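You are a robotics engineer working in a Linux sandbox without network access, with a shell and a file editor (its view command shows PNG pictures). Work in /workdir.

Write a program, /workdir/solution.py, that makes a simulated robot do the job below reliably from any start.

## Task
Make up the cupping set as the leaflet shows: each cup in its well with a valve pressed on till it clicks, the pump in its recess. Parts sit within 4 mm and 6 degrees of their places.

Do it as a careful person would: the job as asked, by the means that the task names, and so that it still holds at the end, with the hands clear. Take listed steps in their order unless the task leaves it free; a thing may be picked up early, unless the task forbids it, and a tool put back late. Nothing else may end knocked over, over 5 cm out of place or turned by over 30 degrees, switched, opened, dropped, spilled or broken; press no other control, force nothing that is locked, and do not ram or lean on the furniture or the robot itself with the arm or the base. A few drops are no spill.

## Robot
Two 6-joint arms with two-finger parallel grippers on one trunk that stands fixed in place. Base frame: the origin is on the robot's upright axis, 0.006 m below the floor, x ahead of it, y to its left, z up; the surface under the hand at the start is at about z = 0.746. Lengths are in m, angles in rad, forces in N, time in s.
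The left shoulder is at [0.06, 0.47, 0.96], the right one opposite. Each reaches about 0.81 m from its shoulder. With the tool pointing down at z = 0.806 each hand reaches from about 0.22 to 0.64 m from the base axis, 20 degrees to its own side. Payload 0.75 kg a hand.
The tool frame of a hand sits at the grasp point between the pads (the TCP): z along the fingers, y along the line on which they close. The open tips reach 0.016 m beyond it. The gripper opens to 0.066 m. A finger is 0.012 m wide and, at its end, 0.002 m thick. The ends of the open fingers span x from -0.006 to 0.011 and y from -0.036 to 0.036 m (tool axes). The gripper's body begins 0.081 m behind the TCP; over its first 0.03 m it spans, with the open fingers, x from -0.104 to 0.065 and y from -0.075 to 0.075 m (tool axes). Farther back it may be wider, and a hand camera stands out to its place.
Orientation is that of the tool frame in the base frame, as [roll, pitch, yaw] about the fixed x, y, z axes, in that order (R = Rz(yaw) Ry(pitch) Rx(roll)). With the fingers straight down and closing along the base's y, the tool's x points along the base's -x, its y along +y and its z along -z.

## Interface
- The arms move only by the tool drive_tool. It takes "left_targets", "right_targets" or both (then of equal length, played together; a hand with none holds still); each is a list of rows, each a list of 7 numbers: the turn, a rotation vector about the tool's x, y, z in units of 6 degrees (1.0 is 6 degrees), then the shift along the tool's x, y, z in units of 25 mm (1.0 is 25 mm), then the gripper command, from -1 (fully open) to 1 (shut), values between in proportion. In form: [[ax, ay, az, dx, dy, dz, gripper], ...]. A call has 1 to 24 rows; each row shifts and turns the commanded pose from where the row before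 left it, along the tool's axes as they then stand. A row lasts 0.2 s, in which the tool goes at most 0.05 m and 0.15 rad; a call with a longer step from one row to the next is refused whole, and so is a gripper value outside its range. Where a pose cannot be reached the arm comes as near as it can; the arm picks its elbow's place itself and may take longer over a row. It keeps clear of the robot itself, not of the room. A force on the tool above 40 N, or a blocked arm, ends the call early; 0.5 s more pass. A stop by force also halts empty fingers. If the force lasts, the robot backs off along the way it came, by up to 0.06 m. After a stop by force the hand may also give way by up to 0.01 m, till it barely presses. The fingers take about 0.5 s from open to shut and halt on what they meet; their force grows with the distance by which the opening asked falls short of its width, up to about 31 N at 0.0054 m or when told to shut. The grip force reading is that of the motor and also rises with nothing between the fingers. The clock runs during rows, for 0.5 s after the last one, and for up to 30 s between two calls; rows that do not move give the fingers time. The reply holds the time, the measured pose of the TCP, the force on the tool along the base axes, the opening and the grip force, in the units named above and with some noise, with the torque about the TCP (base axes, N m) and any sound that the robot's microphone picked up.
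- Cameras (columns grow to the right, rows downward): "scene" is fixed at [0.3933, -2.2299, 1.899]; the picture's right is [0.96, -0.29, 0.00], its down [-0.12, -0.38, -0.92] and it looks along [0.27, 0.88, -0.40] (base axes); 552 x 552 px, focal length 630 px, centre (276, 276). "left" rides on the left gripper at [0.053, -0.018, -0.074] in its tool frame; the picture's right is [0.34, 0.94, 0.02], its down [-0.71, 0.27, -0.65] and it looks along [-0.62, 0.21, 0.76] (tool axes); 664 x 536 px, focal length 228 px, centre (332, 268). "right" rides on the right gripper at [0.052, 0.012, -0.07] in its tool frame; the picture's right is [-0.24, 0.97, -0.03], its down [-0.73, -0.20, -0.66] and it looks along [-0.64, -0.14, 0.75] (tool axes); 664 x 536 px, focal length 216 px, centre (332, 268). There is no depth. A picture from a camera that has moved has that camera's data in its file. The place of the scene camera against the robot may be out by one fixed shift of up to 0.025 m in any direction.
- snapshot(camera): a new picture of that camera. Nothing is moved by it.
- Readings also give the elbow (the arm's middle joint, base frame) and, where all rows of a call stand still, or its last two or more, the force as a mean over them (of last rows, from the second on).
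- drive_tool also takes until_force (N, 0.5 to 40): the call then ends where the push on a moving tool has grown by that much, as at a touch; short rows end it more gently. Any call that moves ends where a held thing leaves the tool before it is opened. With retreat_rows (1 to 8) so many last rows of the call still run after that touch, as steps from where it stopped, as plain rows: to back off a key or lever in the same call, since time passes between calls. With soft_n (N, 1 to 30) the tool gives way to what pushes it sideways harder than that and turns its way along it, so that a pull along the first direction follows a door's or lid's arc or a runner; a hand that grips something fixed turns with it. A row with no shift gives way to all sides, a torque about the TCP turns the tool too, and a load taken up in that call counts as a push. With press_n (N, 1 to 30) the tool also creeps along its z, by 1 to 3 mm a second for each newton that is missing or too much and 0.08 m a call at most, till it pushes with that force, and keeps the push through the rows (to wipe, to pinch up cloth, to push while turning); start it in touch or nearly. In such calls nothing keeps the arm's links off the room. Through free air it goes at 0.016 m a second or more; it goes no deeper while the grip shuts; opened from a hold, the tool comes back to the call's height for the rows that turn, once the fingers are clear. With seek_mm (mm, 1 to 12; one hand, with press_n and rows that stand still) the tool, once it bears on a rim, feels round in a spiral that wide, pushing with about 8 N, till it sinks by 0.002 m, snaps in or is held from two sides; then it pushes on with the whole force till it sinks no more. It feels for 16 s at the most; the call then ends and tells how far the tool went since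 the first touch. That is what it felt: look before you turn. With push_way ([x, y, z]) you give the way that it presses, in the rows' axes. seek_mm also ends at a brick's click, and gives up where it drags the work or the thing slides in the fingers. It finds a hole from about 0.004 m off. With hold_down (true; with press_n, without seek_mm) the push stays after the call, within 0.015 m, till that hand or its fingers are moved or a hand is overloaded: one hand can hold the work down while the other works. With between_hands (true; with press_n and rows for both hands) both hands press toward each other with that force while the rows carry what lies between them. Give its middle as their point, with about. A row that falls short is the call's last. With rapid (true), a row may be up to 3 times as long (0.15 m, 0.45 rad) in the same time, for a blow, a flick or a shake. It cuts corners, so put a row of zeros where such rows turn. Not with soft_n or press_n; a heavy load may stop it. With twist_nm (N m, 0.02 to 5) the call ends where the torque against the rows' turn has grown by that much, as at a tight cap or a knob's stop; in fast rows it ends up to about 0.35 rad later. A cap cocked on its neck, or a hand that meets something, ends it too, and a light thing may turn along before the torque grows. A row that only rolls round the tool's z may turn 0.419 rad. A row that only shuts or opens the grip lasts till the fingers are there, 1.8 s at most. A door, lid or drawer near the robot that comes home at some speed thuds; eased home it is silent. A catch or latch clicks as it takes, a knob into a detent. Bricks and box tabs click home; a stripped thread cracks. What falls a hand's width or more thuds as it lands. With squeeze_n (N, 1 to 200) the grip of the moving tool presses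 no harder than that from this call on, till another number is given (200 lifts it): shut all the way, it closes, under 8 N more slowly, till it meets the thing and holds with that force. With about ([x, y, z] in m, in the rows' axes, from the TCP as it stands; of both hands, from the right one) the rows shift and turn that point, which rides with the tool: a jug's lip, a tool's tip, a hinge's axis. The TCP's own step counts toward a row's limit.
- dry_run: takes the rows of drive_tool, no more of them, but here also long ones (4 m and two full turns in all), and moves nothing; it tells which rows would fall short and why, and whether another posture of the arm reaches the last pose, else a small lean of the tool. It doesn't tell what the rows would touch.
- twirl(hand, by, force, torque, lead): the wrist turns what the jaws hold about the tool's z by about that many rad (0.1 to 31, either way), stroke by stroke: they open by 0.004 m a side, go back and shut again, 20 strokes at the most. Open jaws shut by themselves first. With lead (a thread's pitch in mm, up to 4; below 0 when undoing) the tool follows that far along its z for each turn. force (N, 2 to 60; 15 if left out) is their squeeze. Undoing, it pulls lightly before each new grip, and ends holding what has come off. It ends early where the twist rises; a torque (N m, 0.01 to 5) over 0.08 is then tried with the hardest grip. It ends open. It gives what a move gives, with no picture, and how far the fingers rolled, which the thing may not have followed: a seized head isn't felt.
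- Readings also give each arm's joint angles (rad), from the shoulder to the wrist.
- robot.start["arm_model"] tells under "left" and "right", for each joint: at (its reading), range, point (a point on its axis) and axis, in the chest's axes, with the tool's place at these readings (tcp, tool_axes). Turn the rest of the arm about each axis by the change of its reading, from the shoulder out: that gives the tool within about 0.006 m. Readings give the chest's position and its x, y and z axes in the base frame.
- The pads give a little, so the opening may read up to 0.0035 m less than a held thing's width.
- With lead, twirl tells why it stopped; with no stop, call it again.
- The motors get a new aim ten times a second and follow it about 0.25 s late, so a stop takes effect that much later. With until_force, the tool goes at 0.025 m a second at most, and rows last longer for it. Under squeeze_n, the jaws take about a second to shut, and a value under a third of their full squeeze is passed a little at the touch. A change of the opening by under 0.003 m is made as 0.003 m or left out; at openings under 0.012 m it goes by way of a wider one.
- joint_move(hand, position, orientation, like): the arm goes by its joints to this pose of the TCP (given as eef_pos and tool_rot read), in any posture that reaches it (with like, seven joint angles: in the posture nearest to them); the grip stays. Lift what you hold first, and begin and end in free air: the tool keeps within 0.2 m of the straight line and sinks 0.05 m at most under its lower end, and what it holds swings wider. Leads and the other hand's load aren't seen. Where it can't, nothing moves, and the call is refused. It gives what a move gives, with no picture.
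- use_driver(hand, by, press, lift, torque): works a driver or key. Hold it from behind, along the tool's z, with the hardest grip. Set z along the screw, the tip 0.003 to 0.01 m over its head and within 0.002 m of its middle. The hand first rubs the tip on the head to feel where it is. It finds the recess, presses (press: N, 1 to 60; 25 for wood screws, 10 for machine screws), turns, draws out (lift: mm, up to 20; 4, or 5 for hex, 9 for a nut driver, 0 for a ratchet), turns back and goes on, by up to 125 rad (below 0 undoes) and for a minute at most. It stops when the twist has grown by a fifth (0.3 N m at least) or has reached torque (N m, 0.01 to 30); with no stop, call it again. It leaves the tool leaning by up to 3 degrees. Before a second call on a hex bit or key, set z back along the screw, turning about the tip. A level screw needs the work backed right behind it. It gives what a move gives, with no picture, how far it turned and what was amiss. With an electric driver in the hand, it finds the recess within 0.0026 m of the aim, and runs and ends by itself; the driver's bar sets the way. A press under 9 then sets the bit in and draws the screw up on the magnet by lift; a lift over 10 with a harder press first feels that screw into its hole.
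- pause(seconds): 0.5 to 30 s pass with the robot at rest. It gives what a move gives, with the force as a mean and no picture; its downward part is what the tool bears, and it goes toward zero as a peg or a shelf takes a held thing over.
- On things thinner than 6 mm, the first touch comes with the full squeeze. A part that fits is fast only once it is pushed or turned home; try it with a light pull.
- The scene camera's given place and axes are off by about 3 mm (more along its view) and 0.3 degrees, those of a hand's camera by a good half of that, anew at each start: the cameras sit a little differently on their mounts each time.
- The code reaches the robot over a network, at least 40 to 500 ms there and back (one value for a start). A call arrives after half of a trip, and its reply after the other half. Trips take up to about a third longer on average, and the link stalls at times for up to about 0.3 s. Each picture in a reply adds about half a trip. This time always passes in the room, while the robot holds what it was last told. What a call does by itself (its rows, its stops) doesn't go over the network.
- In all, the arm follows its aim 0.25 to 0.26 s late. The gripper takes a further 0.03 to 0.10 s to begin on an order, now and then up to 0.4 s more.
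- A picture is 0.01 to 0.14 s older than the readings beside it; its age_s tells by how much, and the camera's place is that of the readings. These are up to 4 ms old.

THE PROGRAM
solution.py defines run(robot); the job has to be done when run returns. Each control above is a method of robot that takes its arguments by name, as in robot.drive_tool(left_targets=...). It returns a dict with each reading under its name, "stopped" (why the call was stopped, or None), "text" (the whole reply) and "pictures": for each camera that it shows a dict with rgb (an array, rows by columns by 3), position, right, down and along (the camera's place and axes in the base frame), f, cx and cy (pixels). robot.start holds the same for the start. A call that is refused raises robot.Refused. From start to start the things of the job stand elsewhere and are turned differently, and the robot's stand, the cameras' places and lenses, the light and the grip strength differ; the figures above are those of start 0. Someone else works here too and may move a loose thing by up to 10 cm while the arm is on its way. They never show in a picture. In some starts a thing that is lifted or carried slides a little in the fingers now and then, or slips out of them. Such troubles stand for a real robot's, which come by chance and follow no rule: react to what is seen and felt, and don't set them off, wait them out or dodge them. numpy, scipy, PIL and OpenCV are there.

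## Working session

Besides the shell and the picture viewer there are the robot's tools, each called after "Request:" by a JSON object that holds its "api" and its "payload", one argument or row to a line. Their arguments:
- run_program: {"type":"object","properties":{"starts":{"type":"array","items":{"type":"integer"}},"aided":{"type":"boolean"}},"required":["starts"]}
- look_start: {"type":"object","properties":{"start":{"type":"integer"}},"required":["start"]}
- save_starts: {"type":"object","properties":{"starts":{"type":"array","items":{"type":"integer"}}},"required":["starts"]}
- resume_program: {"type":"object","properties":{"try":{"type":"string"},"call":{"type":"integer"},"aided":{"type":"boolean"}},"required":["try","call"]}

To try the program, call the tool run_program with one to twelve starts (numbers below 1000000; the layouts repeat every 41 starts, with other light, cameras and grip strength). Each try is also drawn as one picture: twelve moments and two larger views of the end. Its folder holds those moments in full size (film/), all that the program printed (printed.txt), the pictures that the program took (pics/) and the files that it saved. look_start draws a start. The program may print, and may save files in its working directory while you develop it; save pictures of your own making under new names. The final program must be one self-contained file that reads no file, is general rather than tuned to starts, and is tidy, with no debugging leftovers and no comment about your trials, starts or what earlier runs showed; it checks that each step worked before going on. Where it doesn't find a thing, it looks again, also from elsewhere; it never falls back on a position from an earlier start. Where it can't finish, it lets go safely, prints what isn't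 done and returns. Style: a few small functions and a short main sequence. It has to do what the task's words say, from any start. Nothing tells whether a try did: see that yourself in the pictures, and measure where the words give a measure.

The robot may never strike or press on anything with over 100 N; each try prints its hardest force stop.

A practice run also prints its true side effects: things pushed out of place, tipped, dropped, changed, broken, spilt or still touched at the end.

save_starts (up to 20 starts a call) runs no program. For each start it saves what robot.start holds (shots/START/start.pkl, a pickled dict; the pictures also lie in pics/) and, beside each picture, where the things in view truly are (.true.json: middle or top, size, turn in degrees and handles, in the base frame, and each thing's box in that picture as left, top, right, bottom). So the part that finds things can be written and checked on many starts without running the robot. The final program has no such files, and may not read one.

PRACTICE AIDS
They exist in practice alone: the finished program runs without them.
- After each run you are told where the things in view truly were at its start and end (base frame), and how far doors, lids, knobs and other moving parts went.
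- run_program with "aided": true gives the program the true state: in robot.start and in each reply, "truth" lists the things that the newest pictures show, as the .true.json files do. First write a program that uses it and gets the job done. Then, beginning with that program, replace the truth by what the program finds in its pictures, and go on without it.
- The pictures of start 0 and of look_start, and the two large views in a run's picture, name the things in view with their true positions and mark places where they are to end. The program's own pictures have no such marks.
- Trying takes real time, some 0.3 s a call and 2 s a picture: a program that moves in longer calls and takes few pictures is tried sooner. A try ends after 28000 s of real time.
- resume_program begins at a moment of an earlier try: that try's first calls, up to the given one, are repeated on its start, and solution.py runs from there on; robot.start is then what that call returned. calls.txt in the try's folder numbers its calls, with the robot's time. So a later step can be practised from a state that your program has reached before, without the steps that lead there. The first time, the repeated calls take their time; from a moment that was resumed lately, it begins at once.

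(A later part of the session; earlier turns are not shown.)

```bash
cd /workdir && wc -l src/*.py && cat src/10_geometry.py src/20_arm.py
```

```text
  111 src/10_geometry.py
  220 src/20_arm.py
  270 src/30_vision.py
  216 src/40_parts.py
  134 src/50_bench.py
   97 src/60_plan.py
  142 src/70_find.py
  284 src/80_job.py
 1474 total
"""Make up the cupping set: the cups into their wells, a valve pressed onto each, the pump into its recess.

Both hand cameras first look at the holder from several sides, which locates it and calibrates the arms' joints.
The parts are found by fitting their outlines to the pictures. Each is then carried to its place, by way of a
free spot where one grip cannot do it, and is measured again in the fingers and once it has been let go.
"""
import collections
import contextlib
import itertools
import operator

import cv2
import numpy as np
from scipy import ndimage
from scipy.spatial import ConvexHull, KDTree
from scipy.spatial.transform import Rotation

UP = np.array([0., 0., 1.])
inverse = np.linalg.inv
first = operator.itemgetter(0)
chance = np.random.default_rng(0)


class Setback(Exception):
    """A step did not work out; the part has to be looked for and tried again."""


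class Stall(Setback):
    """An arm could not follow its rows."""


# ---------------------------------------------------------------- geometry

def shift(x=0., y=0., z=0.):
    offset = np.stack(np.broadcast_arrays(x, y, z), -1)
    pose = np.tile(np.eye(4), offset.shape[:-1] + (1, 1))
    pose[..., :3, 3] = offset
    return pose


def turn(axis, angle):
    i, j = {'x': (1, 2), 'y': (2, 0), 'z': (0, 1)}[axis]
    pose = np.tile(np.eye(4), np.shape(angle) + (1, 1))
    pose[..., i, i] = pose[..., j, j] = np.cos(angle)
    pose[..., j, i], pose[..., i, j] = np.sin(angle), -np.sin(angle)
    return pose


def frame(position, rotation):
    pose = shift(*position)
    pose[:3, :3] = rotation
    return pose


def nudge(six):
    """The pose for a shift and a rotation vector."""
    return frame(six[:3], cv2.Rodrigues(np.array(six[3:], float))[0])


def difference(start, end):
    """The shift and rotation vector that lead from one pose to another, in the first one's axes."""
    step = inverse(start) @ end
    return np.r_[step[:3, 3], Rotation.from_matrix(step[:3, :3]).as_rotvec()]


def carry(pose, points):
    """Points moved by a pose, or by each of a stack of poses."""
    offset = pose[:3, 3] if pose.ndim == 2 else pose[..., None, :3, 3]
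    return np.asarray(points) @ np.swapaxes(pose[..., :3, :3], -1, -2) + offset


def length(vectors):
    return np.sqrt(np.square(vectors).sum(-1))


def unit(vectors):
    return vectors / np.maximum(length(vectors), 1e-12)[..., None]


def angle_between(a, b):
    return np.arccos(np.clip((unit(a) * unit(b)).sum(-1), -1, 1))


def box_gap(points, low, high):
    beyond = np.maximum(low - points, points - high)
    return length(np.maximum(beyond, 0)) + np.minimum(beyond.max(-1), 0)


def grid(*axes):
    return np.stack(np.meshgrid(*axes, indexing='ij'), -1).reshape(-1, len(axes))


def slope(function, at):
    """A function's value and its Jacobian."""
    value = function(at)
    return value, np.array([function(at + step) - value for step in np.eye(len(at)) * 1e-6]).T / 1e-6


def robust_fit(misfit, guess, spread, noise, rounds=3):
    """Least squares that discounts outliers; each unknown is expected within its spread of zero."""
    for _ in range(rounds):
        errors, jacobian = slope(misfit, guess)
        step = np.zeros(len(guess))
        for _ in range(4):
            weighted = jacobian.T / (noise ** 2 + (errors + jacobian @ step) ** 2)
            step = -np.linalg.solve(weighted @ jacobian + np.diag(spread ** -2.),
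                                    weighted @ errors + guess / spread ** 2)
        guess = guess + step
    return guess


# ---------------------------------------------------------------- the arms

ELBOW_SET, UPPER_ARM, FOREARM, HAND = 0.0596, 0.3, 0.3, 0.1998
FULL_OPENING = 0.066
JOINTS = [0, 1, 3, 4, 5, 6]
PARKED = np.array([0, -0.3, 1.9, 0, 1.45, 0])
JITTER = np.array([1.3, 1.5, 2.2, 6, 4, 6]) / 1000      # how far each joint scatters about its aim
STIFFNESS = np.array([400, 420, 420, 100, 135, 50.])    # N m per rad
# Friction leaves a joint about this far from its command after it has turned down (first row) or up its range.
LAG = np.array([[3, 45, 13, 3, 5, 3], [-3, 5, -2, -3, -3, -3]]) / 1000


class Arm:
    """One arm, steered by its true joint angles: the readings plus the calibrated error."""

    def __init__(self, robot, side, sounds):
        model = robot.start['arm_model'][side]
        self.robot, self.side, self.reply = robot, side, robot.start
        self.base = shift(*np.round(np.add(robot.start['chest position'], model['point'][1]), 3))
        self.sign = np.array([-1, 1, 1, -1, 1, -1] if side == 'left' else [1] * 6)
        self.low, self.high = np.array(model['range'])[JOINTS].T
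        self.given_mount = inverse(self.given_pose()) @ camera_pose(robot.start['pictures'][side])
        self.error, self.mount = np.zeros(6), self.given_mount
        self.command, self.opening = self.reading(), FULL_OPENING
        self.lag, self.sounds = LAG.copy(), sounds
        self.part, self.hold = None, None    # what it holds, and that part's pose in the tool
        self.span, self.taken_at = 0., None    # the opening on that part, and the tool's pose when it was taken

    def sensed(self, name):
        return np.array(self.reply[f'{self.side}_{name}'])

    def clicked(self):
        return any('snap' in sound or 'click' in sound for sound in self.sounds)

    def reading(self):
        return self.sign * self.sensed('joint angles')[JOINTS]

    def given_pose(self):
        return frame(self.sensed('eef_pos'), Rotation.from_euler('xyz', self.sensed('tool_rot')).as_matrix())

    def joints(self):
        """The true joint angles, sharpened by the tool's pose, which is read more finely."""
        rough = self.reading()
        return self.solve(self.given_pose(), rough, rounds=1) + self.error

    def pose(self):
        return self.forward(self.joints())

    def elbow(self, q):
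        return self.base @ turn('z', q[..., 0]) @ turn('y', q[..., 1]) @ shift(ELBOW_SET, 0, UPPER_ARM)

    def forward(self, q):
        return (self.elbow(q) @ turn('y', q[..., 2]) @ shift(z=FOREARM) @ turn('z', q[..., 3])
                @ turn('y', q[..., 4]) @ turn('z', q[..., 5]) @ shift(z=HAND))

    def body(self, q):
        """Points all over the hand and the part in it."""
        load = [carry(self.hold, self.part.kind.skin)] if self.part else []
        return carry(self.forward(q), np.vstack([hand_points(max(self.opening, self.sensed('opening')))] + load))

    def postures(self, poses):
        """Joint angles for many tool poses, and how awkward each is (infinite if out of reach)."""
        wrist = (inverse(self.base) @ poses @ shift(z=-HAND))[..., :3, 3]
        reach, upper = length(wrist), np.hypot(ELBOW_SET, UPPER_ARM)
        bend = np.arccos(np.clip((reach ** 2 - upper ** 2 - FOREARM ** 2) / (2 * upper * FOREARM), -1, 1))
        crook = np.arctan2(ELBOW_SET, UPPER_ARM)
        swing = np.arctan2(wrist[..., 1], wrist[..., 0])
        lean = (np.arccos(wrist[..., 2] / reach) - crook
                - np.arctan2(FOREARM * np.sin(bend), upper + FOREARM * np.cos(bend)))
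        rest = turn('y', -lean - bend - crook) @ turn('z', -swing) @ poses
        twist = np.arctan(rest[..., 1, 2] / (rest[..., 0, 2] + 1e-12))
        rest = turn('z', -twist) @ rest
        pitch, roll = np.arctan2(rest[..., 0, 2], rest[..., 2, 2]), np.arctan2(rest[..., 1, 0], rest[..., 1, 1])
        q = np.stack([swing, lean, bend + crook, twist, pitch, roll], -1)
        spare = np.minimum(q - self.error - self.low, self.high - q + self.error).min(-1)
        kink = abs(pitch - self.error[4])    # a straight wrist makes the readings untrue
        margins = np.maximum(0, np.stack([0.6 - bend, bend - 2.2, 0.15 - spare, 0.4 - kink], -1))
        cost = twist ** 2 + 0.04 * roll ** 2 + margins @ [3, 3, 3, 6]
        return q, np.where((spare > 0.02) & (lean > -0.8) & (bend > 0.2) & (bend < 2.5) & (kink > 0.2), cost, np.inf)

    def posture(self, pose):
        return self.postures(pose)[0]

    def solve(self, goal, q=None, hold=np.eye(4), any_spin=False, rounds=12):
        """The nearest joint angles that bring a frame held in the tool to the goal."""
        q = self.joints() if q is None else q
        weights = np.array([1, 1, 1, 0.1, 0.1, 0 if any_spin else 0.1])
        damping = np.diag([1, 1, 1, 400 if any_spin else 10, 1, 1]) * 1e-5
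        for _ in range(rounds):
            error, jacobian = slope(lambda at: weights * difference(goal, self.forward(at) @ hold), q)
            step = np.linalg.solve(jacobian.T @ jacobian + damping, jacobian.T @ error)
            q = q - step / max(1, abs(step).max() / 0.15)
        return q

    def rows(self, start, end, stride, ease=()):
        """Rows for drive_tool that lead from one joint command to another; ease splits the last of them."""
        for count in itertools.count(1 + int(abs(end - start).max() / 0.15)):
            shares = np.r_[np.arange(count), count - np.array(ease), count] / count
            poses = self.forward(start + shares[:, None] * (end - start))
            steps = np.array([difference(a, b) for a, b in zip(poses, poses[1:])])
            if length(steps[:, :3]).max() < stride and length(steps[:, 3:]).max() < 0.14:
                return np.c_[steps[:, 3:] / np.radians(6), steps[:, :3] / 0.025].tolist()

    def call(self, control, **arguments):
        try:
            self.reply = control(**arguments)
        except self.robot.Refused as refusal:
            raise Setback(str(refusal)) from None
        self.sounds.append(self.reply.get('heard') or '')
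        if self.reply['stopped'] or 'out of reach' in self.reply['text']:
            self.command = self.reading()
            raise Setback(self.reply['stopped']) if self.reply['stopped'] else Stall(f'the {self.side} arm stalled')

    def drive(self, rows, **options):
        grip = float(np.clip(1 - 2 * self.opening / FULL_OPENING, -1, 1))
        for at in range(0, len(rows), 24):
            targets = [row + [grip] for row in rows[at:at + 24]]
            self.call(self.robot.drive_tool, **{f'{self.side}_targets': targets}, **options)

    def move(self, goal, stride=0.035, free=True):
        """Go to joint angles, each joint commanded beyond its aim by what its friction holds it back.

        A move through free air also teaches how much that is.
        """
        here = self.joints()
        moving, rising = abs(goal - here) > 0.5 * JITTER, (goal > here).astype(int)
        lead = -self.error - self.lag[rising, range(6)]
        taut, end = (np.clip(np.where(moving, q + lead, self.command), self.low + 0.003, self.high - 0.003)
                     for q in (here, goal))
        self.drive(self.rows(self.command, taut, 0.045) + self.rows(taut, end, stride, (0.45, 0.15)) + [[0] * 6])
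        self.command, surprise = end, free * moving * (self.joints() - goal)
        if abs(goal[4]) < 0.5:
            surprise[[3, 5]] = (surprise[3] + surprise[5]) / 2
        if abs(surprise).max() > 0.08:
            raise Setback(f'the {self.side} arm fell short of its aim')
        self.lag[rising, range(6)] += 0.9 * surprise - 0.65 * np.clip(surprise, -1.5 * JITTER, 1.5 * JITTER)
        self.lag = np.clip(self.lag, LAG - 0.03, LAG + 0.03)

    def place(self, goal, hold=np.eye(4), any_spin=False, tries=2, stride=0.01, free=True):
        """Bring a frame held in the tool to the goal, correcting by the readings; gives what it is still off."""
        for _ in range(tries):
            self.move(self.solve(goal, hold=hold, any_spin=any_spin), stride=stride, free=free)
            off = (self.pose() @ hold - goal)[:3, 3]
            if length(off * [1, 1, 0.5]) < 0.0012:
                break
        return off

    def lift(self, height):
        self.move(self.solve(raised(self.pose(), height)), stride=0.015)

    def push(self, force):
        """Add to the push of the tool (N, base axes) by loading each joint with its share."""
        _, jacobian = slope(lambda q: carry(self.forward(q), FINGERTIP - 0.005 * UP), self.joints())
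        start, self.command = self.command, self.command + jacobian.T @ force / STIFFNESS
        self.drive(self.rows(start, self.command, 0.01))

    def open_to(self, opening, **options):
        self.opening = opening
        self.drive([[0] * 6] * 3, **options)

    def jump(self, q):
        """Go to joint readings by an absolute move, after which the commanded pose is known."""
        pose = self.forward(q)
        self.call(self.robot.joint_move, hand=self.side, position=pose[:3, 3].tolist(),
                  orientation=Rotation.from_matrix(pose[:3, :3]).as_euler('xyz').tolist(),
                  like=np.insert(self.sign * q, 2, 0).tolist())
        self.command = q

    def look(self):
        reply = self.robot.snapshot(camera=self.side)
        self.sounds.append(reply.get('heard') or '')
        return View(self, reply['pictures'][self.side])


# A finger's cross-sections in the tool frame: z, least and greatest x, inner and outer y beyond half the opening.
FINGER = np.array([[15.5, -1, 8.5, 0, 2], [7, -4, 11, 0.5, 4], [-40, -21, 25, 4, 16], [-52, -26, 32, 5, 21],
                   [-66, -26, 32, 5, 25]]) / 1000
FINGERTIP = np.array([0.0037, 0, 0.0155])


def finger_points(opening, heights):
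    """The corners of both fingers at these heights, as [finger, height, corner]."""
    least, most, inner, outer = (np.interp(heights, FINGER[::-1, 0], column) for column in FINGER[::-1, 1:].T)
    return np.array([[[x, side * (opening / 2 + y), heights] for x in (least, most) for y in (inner, outer)]
                     for side in (-1, 1)]).transpose(0, 3, 1, 2)


def box_points(low, high, step=0.018):
    points = grid(*(np.linspace(a, b, int((b - a) / step) + 2) for a, b in zip(low, high)))
    return points[((points == low) | (points == high)).any(1)]


HAND_BODY = np.vstack([box_points((-0.033, -0.075, -0.11), (0.033, 0.075, -0.075)),       # rail
                       box_points((-0.045, -0.04, -0.2), (0.045, 0.04, -0.12), 0.04),     # motor
                       box_points((-0.105, -0.026, -0.13), (-0.045, 0.026, -0.081)),      # bracket
                       box_points((0.04, -0.033, -0.11), (0.068, 0.033, -0.068))])        # camera


def hand_points(opening):
    heights = np.array([15.5, 10, 4, -4, -14, -26, -40, -52, -66]) / 1000
    corners = finger_points(opening, heights)
    return np.vstack([corners.reshape(-1, 3), corners[:, :, 1::2].mean(2).reshape(-1, 3), HAND_BODY])


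TRUNK = np.array([[[-1, -1, 0], [0.172, 0.61, 0.866]],        # the left half of the slab that bears the arms
                  [[-1, 0.36, 0], [0.172, 0.58, 0.895]],      # the left arm's foot
                  [[-1, 0.405, 0], [0.125, 0.535, 1.02]]])    # the left shoulder


def trunk_gaps(points):
    return np.min([box_gap(np.where([0, 1, 0], abs(points), points), *box) for box in TRUNK], 0)


def raised(tool, height):
    """A tool pose raised by some height, and taken as far from the trunk as the open hand needs."""
    tool = shift(z=height) @ tool
    return shift(max(0, 0.012 - trunk_gaps(carry(tool, hand_points(FULL_OPENING))).min())) @ tool
```

```bash
cd /workdir && cat src/80_job.py
```

```text
# ---------------------------------------------------------------- handling

def pick(bench, plan, views):
    """Take a part with the planned grip, after a last look at it from above."""
    arm, part, grip = plan.arm, plan.part, inverse(squared(plan.arm, plan.part.pose)) @ plan.pick
    bench.park(bench.other(arm))
    bench.travel(arm, arm.posture(raised(plan.pick, 0.05)))
    view = arm.look()
    refine(part, views + [view], 0.003, fresh=view)
    tool, arm.opening = squared(arm, part.pose) @ grip, plan.width + PLAY
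    arm.place(raised(tool, 0.012 + part.kind.radius), stride=0.02)
    arm.place(shift(z=-0.001) @ tool, tries=4)
    dbg('at pick', (arm.pose() - tool)[:3, 3] * 1000, arm.sensed('force'))
    arm.open_to(0, squeeze_n=part.kind.squeeze)
    dbg('shut', arm.sensed('opening'), plan.width, arm.sensed('grasp_force'))
    arm.hold, part.pose = inverse(grip), None
    if not -0.0045 < arm.sensed('opening') - plan.width < 0.002:
        arm.open_to(float(arm.sensed('opening')) + PLAY)
        raise Setback(f'the fingers did not close on the {part.kind.name}')
    arm.part, arm.span, arm.taken_at = part, float(arm.sensed('opening')), tool
    arm.lift(0.05)


def release(arm):
    """Let go of the held part and lift the hand off it."""
    part, arm.part = arm.part, None
    part.pose = arm.pose() @ arm.hold
    arm.open_to(float(arm.sensed('opening')) + PLAY + 0.003)
    arm.lift(0.035 + part.kind.radius)
    arm.opening = FULL_OPENING


def measure_hold(arm, views, correction):
    """See how the part lies in the fingers, where it may have slid or swung."""
    kind, tool = arm.part.kind, correction @ arm.pose()
    unturned = best_fit(kind, [tool @ arm.hold], views, 0.004, (0.003, 0.003, 1e-4, 1e-4))
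    swung = tool @ shift(*kind.pinch) @ turn('y', np.linspace(-0.8, 0.8, 7)) @ shift(*-kind.pinch) @ arm.hold
    turned = best_fit(kind, swung, views, 0.007, (0.006, 0.006, 0.3, 1e-4))
    score, pose = turned if turned[0] > max(unturned[0] + 0.06, 0.55) else unturned
    dbg('held', [round(match(kind, pose, [v]), 2) for v in views], round(unturned[0], 2), round(turned[0], 2), (pose - tool @ arm.hold)[:3, 3] * 1000, np.degrees(turned[1] - tool @ arm.hold)[:3, 2], 'TURNED' * (pose is turned[1]))
    keep('held', kind, pose, views)
    if score < 0.35:
        raise Setback(f'the {kind.name} does not show in the fingers')
    arm.hold = inverse(tool) @ pose


def set_down(bench, arm, tool):
    """Put the held part on the table, with the tool at about this pose."""
    bench.travel(arm, arm.posture(raised(tool, 0.045)))
    arm.place(shift(z=0.015) @ tool, stride=0.02)
    arm.place(tool, tries=1, free=False)
    dbg('set down', (arm.pose() - tool)[:3, 3] * 1000, arm.sensed('force'))
    release(arm)


def aim_at(bench, arm, seat):
    """Look at the held part and its seat with both cameras; gives the part's goal as the arm reckons."""
    views = [arm.look(), bench.other(arm).look()]
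    rough, goal = views[0].pose, let_go_pose(bench, seat)
    views[1].hide_fingers(arm, inverse(arm.pose()) @ views[1].pose)
    if not register(bench, views):
        follow_holder(bench, bench.other(arm))
        raise Setback('the holder is not where it was')
    correction = views[0].pose @ inverse(rough)
    if seat.under:
        cup = bench.part_in(seat.under)
        cup.pose = fit(cup.kind, bench.holder @ seat.under.pose, views, 0.002, (0.004, 0.002, 0.02, 1e-4))
        dbg('cup', [round(match(cup.kind, cup.pose, [v]), 2) for v in views], (cup.pose - bench.holder @ seat.under.pose)[:3, 3] * 1000)
        keep('cup', cup.kind, cup.pose, views)
        goal = shift(*carry(cup.pose, COLLAR * UP))
    measure_hold(arm, views, correction)
    held, goal = arm.pose() @ arm.hold, inverse(correction) @ goal
    across = carry(inverse(goal), goal[:3, 3] + held[:3, 0])
    spin = np.arctan2(across[1], across[0])
    return goal @ turn('z', np.pi * round(spin / np.pi) if seat is PUMP_SEAT else spin)


def press(arm):
    """Push the held valve down, harder and harder until it clicks, and ease off again."""
    slack = arm.command
    for _ in range(14):
        if arm.clicked() or arm.sensed('force')[2] > 33:
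            break
        arm.push(-4.5 * UP)
    dbg('pressed', _, arm.sensed('force'), arm.clicked())
    arm.drive(arm.rows(arm.command, slack, 0.01))
    arm.command = slack
    return arm.clicked()


def slide_in(bench, arm, seat):
    """Lower the held part into or onto its seat. Whenever it catches, lift it and aim anew, a little to one side."""
    def go_to(height, **options):
        return arm.place(shift(z=height) @ aim, arm.hold, seat is not PUMP_SEAT, **options)[2]

    def sinks_to(height, play=0.0035):
        return go_to(height, tries=1, stride=0.003, free=False) < play

    bench.sounds.clear()
    for attempt in range(10):
        aim = aim_at(bench, arm, seat)
        if not attempt or offset(seat.kind, arm.pose() @ arm.hold, aim)[0] > 0.004:
            go_to(seat.depth + 0.005)
            aim = aim_at(bench, arm, seat)
        aim = shift(*0.0006 * np.sqrt(attempt) * circle(8)[3 * attempt % 8]) @ aim
        go_to(seat.depth + 0.002)
        dbg('above', (arm.pose() @ arm.hold - aim)[:3, 3] * 1000, arm.joints().round(2).tolist())
        sunk = sinks_to(seat.depth - 0.006) and sinks_to(0, 0.0065 if seat.under else 0.004)
        dbg('lowered', sunk, (arm.pose() @ arm.hold - aim)[:3, 3] * 1000, arm.sensed('force'))
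        if sunk and seat.under:
            aim = aim_at(bench, arm, seat)
            dbg('offset', offset(seat.kind, arm.pose() @ arm.hold, aim) * 1000)
            sunk = offset(seat.kind, arm.pose() @ arm.hold, aim).max() < 0.0065 and press(arm)
        if sunk or arm.clicked():
            return
        dbg('CAUGHT')
        arm.lift(seat.depth + 0.005 - (arm.pose() @ arm.hold - aim)[2, 3])
    raise Setback(f'{seat.name} does not go in')


def put_in(bench, plan):
    """Carry the held part to its seat while the other hand watches, let go, and check it."""
    arm, seat, watcher = plan.arm, plan.seat, bench.other(plan.arm)
    bench.travel(arm, arm.posture(shift(z=seat.depth + 0.02) @ plan.place))
    goal = shift(z=0.005) @ plan.place @ arm.hold
    bench.view(watcher, carry(goal, seat.kind.middle * UP), 0.15 + 0.4 * seat.kind.height, 0, 0.5 if seat.under else 0.8)
    try:
        slide_in(bench, arm, seat)
    except Setback:
        if not arm.clicked():
            raise
    plan.part.seat = seat
    release(arm)
    arm.open_to(FULL_OPENING)
    views = [arm.look(), watcher.look()]
    register(bench, views)
    confirm(bench, seat, views)


def recover(bench):
    """After a setback: raise both hands, and put back whatever one of them still holds."""
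    for arm in bench.arms:
        if arm.part and arm.sensed('opening') < 0.5 * arm.span:
            arm.part.last_seen, arm.part = np.r_[arm.pose()[:2, 3], bench.table()], None
        if bench.holder is not None and bench.clearance(arm, arm.joints()) < 0.02:
            arm.lift(0.05)
        arm.jump(arm.reading())
        arm.opening = 0 if arm.part else FULL_OPENING
    for arm in bench.arms:
        if arm.part:
            bench.park(bench.other(arm))
            set_down(bench, arm, arm.taken_at)


# ---------------------------------------------------------------- the job

def choose_move(bench, seat):
    """The next move for a seat, as the part to take, its seat, and whether it may go there already."""
    loose = [part for part in bench.parts if not part.seat]
    family = [part for part in loose if part.kind in (CUPS if seat.kind in CUPS else [seat.kind])]
    lost = [part for part in family if part.pose is None]
    if lost:
        seek(bench, family if seat.kind in CUPS and lost[0].failures > 1 else lost, lost[0].last_seen)
    parts = [part for part in family if part.kind is seat.kind and part.pose is not None]
    if not parts:
        raise Setback(f'no {seat.kind.name} is in sight')
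    plan = plan_move(bench, [part for part in parts if part.failures == min(part.failures for part in parts)], seat)
    others = [(part.gaps(plan.part.middle()[None]), part) for part in loose if part.pose is not None]
    gap, neighbour = min((other for other in others if other[1] is not plan.part), key=first, default=(1, None))
    if plan.cost > 3.5 and gap < 0.04:
        its_seat = next(seat for seat in SEATS if seat.kind is neighbour.kind and not bench.part_in(seat))
        aside = plan_move(bench, [neighbour], its_seat, direct=False)
        if aside.cost + 2 * neighbour.failures < plan.cost:
            return aside, its_seat, False
    return plan, seat, True


def move_part(bench, part, seat, direct, looker):
    """Look closely at a part, then take it to its seat or to a spot on the way there."""
    bench.park(bench.other(looker))
    views = [bench.view(looker, part.middle(), 0.15 + 0.5 * part.kind.height, around, 1.1, -around) for around in (-1, 1)]
    spot = np.r_[part.middle()[:2], carry(part.pose, part.kind.skin)[:, 2].min()]
    refine(part, views, 0.008, resting_poses(VALVE, spot, 10) if part.kind is VALVE else ())
    if not seat.under and sits_in(bench, part, seat):
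        part.seat = seat
        return
    plan = plan_move(bench, [part], seat, direct)
    dbg('PLAN', seat.name, round(plan.cost, 2), plan.arm.side, 'final' if plan.seat else 'relay', plan.width, 'tilts', [round(np.degrees(np.arccos(-t[2, 2])) * -np.sign(t[2, 0])) for t in (plan.pick, plan.place)], plan.pick[:3, 3] * 1000, plan.place[:3, 3] * 1000)
    if plan.cost == np.inf:
        raise Setback(f'there is no way to grip the {part.kind.name}')
    pick(bench, plan, views)
    if plan.seat:
        put_in(bench, plan)
    else:
        set_down(bench, plan.arm, plan.place)
        part.moves += 1


def advance(bench, seat):
    """Bring a part one move nearer to a seat, or its neighbour out of its way."""
    if any(arm.part for arm in bench.arms):
        raise Setback('a hand is still full')
    bench.settle()
    plan, seat, direct = choose_move(bench, seat)
    try:
        move_part(bench, plan.part, seat, direct, plan.arm if plan.cost < np.inf else bench.nearest(plan.part.middle()))
    except Setback:
        plan.part.failures += 1
        raise


def attempt(bench, step, *arguments):
    """Take a step and tell whether it worked; if it did not, get ready for another."""
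    try:
        step(bench, *arguments)
        return True
    except Setback as setback:
        print(f'Setback: {setback}.')
        dbg('SETBACK', setback)
    for _ in range(3):
        with contextlib.suppress(Setback):
            recover(bench)
            break
        dbg('SETBACK in recover')
    return False


def fill(bench):
    """Fill the seats: cups, valves, pump. Those hardest to reach go first; one that gives trouble waits a turn."""
    def priority(seat):
        place = carry(bench.holder, seat.pose[:3, 3])
        return SEATS.index(seat) // len(CUPS), setbacks[seat] // 2, -length(place - bench.nearest(place).base[:3, 3])

    setbacks = dict.fromkeys(SEATS, 0)
    for _ in range(5 * len(SEATS)):
        waiting = [seat for seat in SEATS if not bench.part_in(seat) and setbacks[seat] < 5
                   and (not seat.under or bench.part_in(seat.under))]
        if not waiting:
            return
        seat = min(waiting, key=priority)
        setbacks[seat] += not attempt(bench, advance, seat)


def survey(bench):
    """Find the holder, then the valves and the pump, then the cups, looking first beside the holder's ends."""
    for arm in bench.arms:
        arm.jump(PARKED)
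    find_holder(bench)
    for part in bench.parts:
        part.last_seen = carry(bench.holder, [-0.32 if part.kind in CUPS else 0.33, 0, 0])
    for parts in (bench.parts[len(CUPS):], bench.parts[:len(CUPS)]):
        seek(bench, parts, parts[0].last_seen)


def inspect(bench):
    """Look the whole set over; a part that does not show in its seat counts as loose again."""
    views = []
    for arm in bench.arms:
        bench.park(bench.other(arm))
        views.append(bench.view(arm, bench.holder[:3, 3] + 0.02 * UP, 0.22, 0, 1))
    if not register(bench, views):
        follow_holder(bench, bench.arms[1])
        raise Setback('the holder is not where it was')
    for seat in [seat if bench.part_in(seat) else seat.under for seat in VALVE_SEATS] + [PUMP_SEAT]:
        if bench.part_in(seat.under or seat):
            with contextlib.suppress(Setback):
                confirm(bench, seat, views)


def withdraw(bench):
    for arm in bench.arms:
        bench.park(arm)


def run(robot):
    bench = Bench(robot)
    if any(attempt(bench, survey) for _ in range(3)):
        for _ in range(3):
            fill(bench)
            if any(attempt(bench, inspect) for _ in range(3)) and all(map(bench.part_in, SEATS)):
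                break
        any(attempt(bench, withdraw) for _ in range(3))
    undone = [seat.name for seat in SEATS if not bench.part_in(seat)]
    print('Not in place: ' + ', '.join(undone) + '.' if undone else 'The set is made up.')
```

```bash
cd /workdir && cat src/40_parts.py src/50_bench.py
```

```text
# ---------------------------------------------------------------- the parts

CELL = 0.002
MAP = grid(np.arange(400) * CELL + 0.1, np.arange(900) * CELL - 0.9, [0]).reshape(400, 900, 3)


class Piece:
    """A convex piece of a part: a profile of (radius, height) in mm, swept around the part's z axis."""

    def __init__(self, tint, profile, samples, section=circle(32)):
        profile = np.array(profile) / 1000
        self.tint, self.samples, self.ends = tint, samples, profile[[0, -1], 1]
        self.points = np.vstack([np.c_[radius * section, np.full(len(section), z)] for radius, z in profile])
        self.faces = ConvexHull(np.vstack([profile, profile * [-1, 1]])).equations

    def gaps(self, points):
        radial = np.stack([length(points[..., :2]), points[..., 2]], -1)
        return (radial @ self.faces[:, :2].T + self.faces[:, 2]).max(-1)

    def silhouette(self, view, pose):
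        """Points spread along its outline, their outward normals in the picture, and the outline's corners."""
        points = carry(pose, self.points)
        pixels = view.project(points).astype(np.float32)
        hull = cv2.convexHull(pixels, returnPoints=False)[:, 0]
        hull = np.r_[hull, hull[0]]
        sides = np.diff(pixels[hull], axis=0)
        run_up = np.r_[0, np.cumsum(length(sides))]
        at = (np.arange(self.samples) + 0.5) / self.samples * run_up[-1]
        spread = np.array([np.interp(at, run_up, column) for column in points[hull].T]).T
        return spread, unit(sides[np.searchsorted(run_up, at) - 1, ::-1]) * [1, -1], pixels[hull]


class Kind:
    """A kind of part: its pieces, the tool poses that grip it, and the turns about its axis that leave it alike."""

    def __init__(self, name, pieces, radius, heights, bite, squeeze, rolls=(0,), symmetry=36):
        self.name, self.pieces, self.squeeze = name, pieces, squeeze
        self.skin = np.vstack([piece.points[::4] for piece in pieces])
        self.radius, self.middle, self.height = radius / 1000, pieces[0].ends.mean(), self.skin[:, 2].max()
        self.pinch = FINGERTIP - bite / 1000 * UP
        self.spins = turn('z', np.arange(symmetry) * 2 * np.pi / symmetry)
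        lean, roll, height = grid(np.radians(np.arange(-161, 162, 7)), np.radians(rolls), heights).T
        self.grips = turn('z', roll) @ shift(z=height / 1000) @ turn('y', np.pi - lean) @ shift(*-self.pinch)
        self.widths = np.full(len(lean), 2 * self.radius)
        in_the_way = self.gaps(carry(self.grips, HAND_BODY)).min(1) < 0.004
        self.drawbacks = np.where(in_the_way, np.inf, abs(height - np.mean(heights)) / 30)
        self.seating_drawbacks = np.cos(lean) ** 2 if symmetry == 2 else 0.5 * (lean - 0.4) ** 2

    def add_grip(self, height, attitude, bite, width, seating_drawback):
        """Add a second-best grip (sizes in mm), for a part whose sides the fingers cannot get at."""
        self.grips = np.r_[self.grips, [shift(z=height / 1000) @ attitude @ shift(*bite / 1000 * UP - FINGERTIP)]]
        self.widths, self.drawbacks = np.r_[self.widths, width / 1000], np.r_[self.drawbacks, 1.5]
        self.seating_drawbacks = np.r_[self.seating_drawbacks, seating_drawback]

    def gaps(self, points):
        return np.min([piece.gaps(points) for piece in self.pieces], 0)

    def outline(self, view, pose):
        """The pieces' outlines, without the stretches that other pieces hide."""
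        eye = carry(inverse(pose), view.pose[:3, 3])[2]
        shapes = [(piece, abs(np.clip(eye, *piece.ends) - eye), *piece.silhouette(view, pose)) for piece in self.pieces]
        outline = []
        for piece, behind, points, normals, _ in shapes:
            pixels, shown = view.project(points).tolist(), points[:, 2] > view.lowest
            for other, other_behind, _, _, corners in shapes:
                if other is not piece and (other_behind < behind or other.tint == piece.tint):
                    shown &= [cv2.pointPolygonTest(corners, pixel, True) < -0.5 for pixel in pixels]
            outline.append((points[shown], normals[shown], piece.tint))
        return outline


def cup_kind(name, rim):
    wall, arc = rim - 2, np.linspace(0, np.pi / 2, 6)
    dome = np.c_[8 + (wall - 8) * np.cos(arc), 37 + 16 * np.sin(arc)]
    pieces = [Piece('clear', [(wall, 0), *dome], 60), Piece('clear', [(rim, 0.3), (rim, 3)], 40),
              Piece('white', [(8, 51.5), (8, 54.6)], 16), Piece('white', [(4.5, 54.6), (4.5, 63), (3.9, 63.8)], 24)]
    cup = Kind(f'{name} cup', pieces, rim, heights=[30], bite=10, squeeze=14)
    for lean in np.radians(np.arange(-45, 46, 15)):
        cup.add_grip(60.5, turn('y', np.pi - lean), 3, 9, np.inf)    # by its stem
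    return cup


def valve_kind():
    pieces = [Piece('red', [(8.4, 0.3), (8.4, 14.4), (6.6, 17)], 40),
              Piece('yellow', [(3.5, 20.2), (3.5, 22.2), (2.8, 22.8)], 24)]
    valve = Kind('valve', pieces, 8.5, heights=[10], bite=5, squeeze=31)
    for side, skew in itertools.product((-90, 90), (-18, 0, 18)):
        valve.add_grip(11.3, turn('x', np.radians(side + skew)), 1 if skew else 5, 23, np.inf)    # by both ends
    for lean in np.radians(np.r_[-150:-29:15, 30:151:15]):
        valve.add_grip(9, turn('y', np.pi - lean), 1.5, 17, np.inf)    # with the very tips
    return valve


def pump_kind():
    bar = np.sign(circle(32)) * abs(circle(32)) ** 0.2 * [0.49, 1]
    pieces = [Piece('teal', [(14.8, z) for z in range(30, 151, 20)], 70), Piece('dark', [(11, 1), (11, 30)], 24),
              Piece('white', [(27.8, 169.3), (27.8, 186.8)], 40, bar)]
    return Kind('pump', pieces, 15, heights=[80, 100, 120], bite=5, squeeze=25, rolls=(-20, -10, 0, 10, 20), symmetry=2)


CUPS = [cup_kind(*sized) for sized in (('broad', 28), ('large', 25), ('medium', 22), ('small', 19), ('slim', 16))]
VALVE, PUMP = valve_kind(), pump_kind()


def fit(kind, pose, views, slack, spread=(0.03, 0.01, 0.3, 0.3)):
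    """Refine a part's pose by the edges within some slack of its outlines.

    The spread tells how far the pose may be off sideways, in height, in tilt and in spin.
    """
    pivot, change = pose @ shift(z=kind.middle), np.zeros(6)
    scales = np.array([view.scale(pivot[:3, 3]) for view in views])

    def moved(six):
        return shift(*six[:3]) @ pivot @ nudge(six * [0, 0, 0, 1, 1, 1]) @ inverse(pivot)

    for share in (1, 0.6, 0.3, 0.1, 0):
        reaches = np.round(1.5 + (0.0006 + share * slack) * scales)
        found = [(view, view.edges(kind.outline(view, moved(change) @ pose), reach))
                 for view, reach in zip(views, reaches)]
        back = inverse(moved(change))

        def misfit(six):
            step = moved(six) @ back
            return np.concatenate([view.misfit(edges, step) for view, edges in found])

        change = robust_fit(misfit, change, np.repeat(spread, [2, 1, 2, 1]) / 3, reaches.mean() / 3, 1)
    return moved(change) @ pose


def match(kind, pose, views):
    """How well the views show a part at a pose: about 0 for not at all, up to 1."""
    contrasts = np.concatenate([view.contrasts(kind.outline(view, pose)) for view in views])
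    return contrasts.sum() / max(len(contrasts), 25 * len(views))


def best_fit(kind, guesses, views, slack, *spread):
    """The (match, pose) of the best fit from some guesses. With much slack, the pump is also slid along its length."""
    options = []
    for guess, slide in itertools.product(guesses, np.arange(-3, 4) * 0.012 if kind is PUMP and slack > 0.005 else [0]):
        pose = fit(kind, guess @ shift(z=slide), views, slack, *spread)
        options.append((match(kind, pose, views) - abs(slide), pose))
    return max(options, key=first)


def likely_spots(kind, views, level):
    """The places where two or more views agree on a kind's tint, the plainest first."""
    points = MAP + (level + (0.032 if kind in CUPS else kind.radius - 0.003)) * UP
    size, total, count = np.sqrt(kind.radius * kind.middle) / CELL, 0, 0
    for view in views:
        pixels = view.project(points)
        shown = view.shows(pixels) & (unit(view.pose[:3, 3] - points)[..., 2] > 0.4)
        tint = view.tint(pixels, kind.pieces[0].tint)
        rich = shown * np.tanh(np.maximum(tint - np.percentile(tint[shown], 70), 0) / (40 if kind in CUPS else 150))
        total += shown * (cv2.GaussianBlur(rich, (0, 0), 0.5 * size) - cv2.GaussianBlur(rich, (0, 0), 2 * size))
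        count += shown
    strength = cv2.GaussianBlur(total / (count + 1) * (count > 1), (0, 0), 0.3 * size)
    peaks = (strength == ndimage.maximum_filter(strength, int(1.5 * size))) & (strength > 0.04)
    return points[peaks][np.argsort(-strength[peaks])]


def resting_poses(kind, spot, count):
    """Ways for a part to rest on a spot: standing, if it can, and lying in so many directions."""
    lying = (shift(*spot + kind.radius * UP) @ turn('z', np.linspace(0, 2 * np.pi, count, endpoint=False))
             @ turn('y', np.pi / 2) @ shift(z=-kind.middle))
    return list(lying) if kind is PUMP else [shift(*spot), *lying]


def identify(kinds, spot, views):
    """For each of some kinds, the (match, pose, kind) that best explains what rests on a spot."""
    def trial(kind, guesses, slack):
        return *best_fit(kind, guesses, views, slack), kind

    views = [view for view in views if view.shows(view.project(spot[None] + 0.01 * UP))]
    views = sorted(views, key=lambda view: length(view.pose[:3, 3] - spot))[:3]
    if len(views) < 2:
        return []
    found = [trial(kind, [shift(*spot)], 0.01) for kind in kinds if kind in CUPS]
    if found and max(found, key=first)[0] > 0.65:
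        return found
    found += [trial(kind, resting_poses(kind, spot, 24 if kind is PUMP else 10), min(0.003 + 0.12 * kind.height, 0.018))
              for kind in kinds[::2]]
    return [trial(kind, [max(found, key=first)[1]], 0.005) for kind in kinds]


class Seat:
    """Where a part belongs, in the holder's frame, and how deep it slides in to get there."""

    def __init__(self, kind, pose, depth, under=None):
        self.kind, self.pose, self.depth, self.under = kind, pose, depth, under
        self.name = f'the valve on the {under.kind.name}' if under else f'the {kind.name}'


COLLAR = 0.0546
CUP_SEATS = [Seat(cup, shift(*well[:2], -DEPTH), DEPTH) for cup, well in zip(CUPS, WELLS)]
VALVE_SEATS = [Seat(VALVE, seat.pose @ shift(z=COLLAR), 0.0095, seat) for seat in CUP_SEATS]
PUMP_SEAT = Seat(PUMP, shift(-0.0932, -0.044, 0.002) @ turn('y', np.pi / 2), 0.008)
SEATS = CUP_SEATS + VALVE_SEATS + [PUMP_SEAT]


class Part:
    """A part with its pose (None while it is in a hand or not found) and, once it is in place, its seat."""

    def __init__(self, kind):
        self.kind, self.pose, self.seat, self.last_seen = kind, None, None, None
        self.failures, self.moves = 0, 0

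    def middle(self):
        return carry(self.pose, self.kind.middle * UP)

    def gaps(self, points):
        gaps = length(points - self.middle()) - 0.7 * self.kind.height
        near = gaps < 0.03
        gaps[near] = self.kind.gaps(carry(inverse(self.pose), points[near]))
        return gaps


# ---------------------------------------------------------------- the bench

BOARD = 0.009
LEAFLET = np.array([[-0.3, 0.17, -0.1], [0.3, 0.6, 0.24]])    # the room it may take up, in the holder's frame
GAZE = 0.25    # the angle from the fingers' direction at which a hand's camera sees best


def read_map(layer, points):
    return ndimage.map_coordinates(layer, np.moveaxis(points[..., :2] - MAP[0, 0, :2], -1, 0) / CELL, order=1)


class Bench:
    """The two arms and what they have seen of the table and the things on it."""

    def __init__(self, robot):
        self.sounds = []
        self.arms = [Arm(robot, side, self.sounds) for side in ('left', 'right')]
        self.holder, self.parts = None, [Part(kind) for kind in CUPS + [VALVE] * 5 + [PUMP]]
        self.seen, self.bare = np.zeros((2,) + MAP.shape[:2])
        self.room, self.inland = np.zeros((2,) + MAP.shape[:2])    # how far it is to a board or an edge; to an edge
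        self.green = {}

    def other(self, arm):
        return self.arms[arm is self.arms[0]]

    def nearest(self, point):
        return min(self.arms, key=lambda arm: length(arm.base[:3, 3] - point))

    def table(self):
        return self.holder[2, 3] - HOLDER[2]

    def learn_green(self, views):
        """Note the hue that the table has, beside the holder, in one camera's views; then chart them."""
        border, outward = BORDER
        beside = carry(self.holder, (border + 0.035 * outward)[abs(outward[:, 1]) > 0.5])
        hues = [view.hue(view.project(beside))[view.shows(view.project(beside))] for view in views]
        self.green[views[0].arm] = np.median(np.vstack(hues), 0)
        for view in views:
            self.chart(view)

    def chart(self, view):
        """Note where a view shows the table top; what covers it and is larger than a valve counts as a board."""
        points = MAP + (self.table() + BOARD) * UP
        pixels = view.project(points)
        steepness = unit(view.pose[:3, 3] - points)[..., 2]
        weight = view.shows(pixels) * (steepness > 0.55) * (steepness / length(view.pose[:3, 3] - points)) ** 4
        self.seen += weight
        self.bare += weight * (length(view.hue(pixels) - self.green[view.arm]) < 0.055)
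        steps = np.arange(-13, 14) * CELL
        tile = (abs(grid(steps, steps) @ self.holder[:2, :2]).max(1) < 0.018).reshape(27, 27).astype(np.uint8)
        covered = cv2.morphologyEx(np.uint8(self.bare <= 0.3 * self.seen), cv2.MORPH_CLOSE, np.ones((3, 3)))
        free = cv2.morphologyEx(covered, cv2.MORPH_OPEN, tile) == 0
        self.room = ndimage.distance_transform_edt(free) * CELL
        self.inland = ndimage.distance_transform_edt(ndimage.binary_fill_holes(free)) * CELL

    def part_in(self, seat):
        return next((part for part in self.parts if part.seat is seat), None)

    def settle(self):
        """Give the seated parts the poses of their seats; a valve has none while its cup is astray."""
        for part in self.parts:
            if part.seat:
                part.pose = self.holder @ part.seat.pose if self.part_in(part.seat.under or part.seat) else None

    def part_gaps(self, points, ignore=None):
        """How far each point is from the nearest part or the leaflet."""
        return np.min([box_gap(carry(inverse(self.holder), points), *LEAFLET)]
                      + [part.gaps(points) for part in self.parts if part.pose is not None and part is not ignore], 0)

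    def gaps(self, points, ignore=None):
        """How far each point is from the robot's trunk, the table and whatever is on it."""
        local, height = carry(inverse(self.holder), points), points[..., 2] - self.table()
        to_holder = box_gap(local, -HOLDER, HOLDER * [1, 1, 0])
        near = to_holder < 0.005
        to_holder[near] = np.maximum(to_holder[near], np.minimum(inside_hollows(local[near]), local[near][:, 2] + DEPTH))
        to_board = np.maximum(read_map(self.room, points) - CELL, height - BOARD)
        return np.min([trunk_gaps(points), height, to_board, to_holder, self.part_gaps(points, ignore)], 0)

    def clearance(self, arm, q):
        """For each row of joint angles, the gap left between the hand with its load and everything else."""
        points, other = arm.body(q), self.other(arm)
        return np.minimum(self.gaps(points), KDTree(other.body(other.joints())).query(points)[0] - 0.03).min(-1)

    def travel(self, arm, goal):
        """Go to joint angles by the lowest path that keeps clear."""
        here, best = arm.joints(), (-1, None)
        enough = min(0.025, self.clearance(arm, np.array([here, goal])).min() - 0.002)
        folded = [np.r_[q[0], PARKED[1:5], q[5]] for q in (here, goal)]
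        rises = sorted(itertools.product((0, 0.04, 0.09, 0.16, 0.3), repeat=2), key=lambda pair: max(pair) + sum(pair))
        for pair, fold in [(pair, 0) for pair in rises] + [((0.2, 0.2), 0.3), ((0.2, 0.2), 0.6), ((0.1, 0.1), 1)]:
            path = [q + fold * (home - q) - [0, rise, 0, 0, 0, 0]
                    for q, home, rise in zip((here, goal), folded, pair) if rise]
            steps = np.vstack([np.linspace(a, b, int(abs(a - b).max() / 0.04) + 2)
                               for a, b in zip([here] + path, path + [goal])])
            best = max(best, (self.clearance(arm, steps).min(), path), key=first)
            if best[0] >= enough:
                break
        if best[0] < min(enough, 0.004):
            raise Setback(f'no free way for the {arm.side} arm')
        stride = 0.018 if arm.part else 0.035
        for q in best[1] + [goal]:
            try:
                arm.move(q, stride)
            except Stall:    # as may happen where the wrist passes through straight
                arm.jump(arm.reading())
                arm.move(q, stride)

    def park(self, arm):
        if abs(arm.joints() - PARKED).max() > 0.15:
            self.travel(arm, PARKED)

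    def view(self, arm, target, distance, around=0., height=1., roll=0.):
        """Look at a point from as nearly as the arm can: this far around from its own side, this high (rad)."""
        toward = target - arm.base[:3, 3]
        options = grid(np.linspace(-1.5, 1.5, 13), np.linspace(0.3, 1.5, 7), np.linspace(-2.1, 2.1, 7),
                       [1, 1.25, 1.6, 2.1, 3])
        poses = (shift(*target) @ turn('z', np.arctan2(toward[1], toward[0]) + options[:, 0])
                 @ turn('y', np.pi / 2 + options[:, 1]) @ turn('z', options[:, 2]) @ shift(z=-distance * options[:, 3])
                 @ turn('y', GAZE) @ shift(*-arm.mount[:3, 3]))
        q, cost = arm.postures(poses)
        cost = 0.2 * cost + (options - [around, height, roll, 0.7]) ** 2 @ [0.6, 1, 0.1, 0.4]
        order = np.argsort(cost)[:np.isfinite(cost).sum()]
        for at in range(0, len(order), 20):
            batch = q[order[at:at + 20]]
            clear = batch[self.clearance(arm, batch) > 0.022]
            if len(clear):
                self.travel(arm, clear[0])
                view = arm.look()
                if arm in self.green:
                    self.chart(view)
                return view
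        raise Setback(f'the {arm.side} arm finds no place to look from')
```

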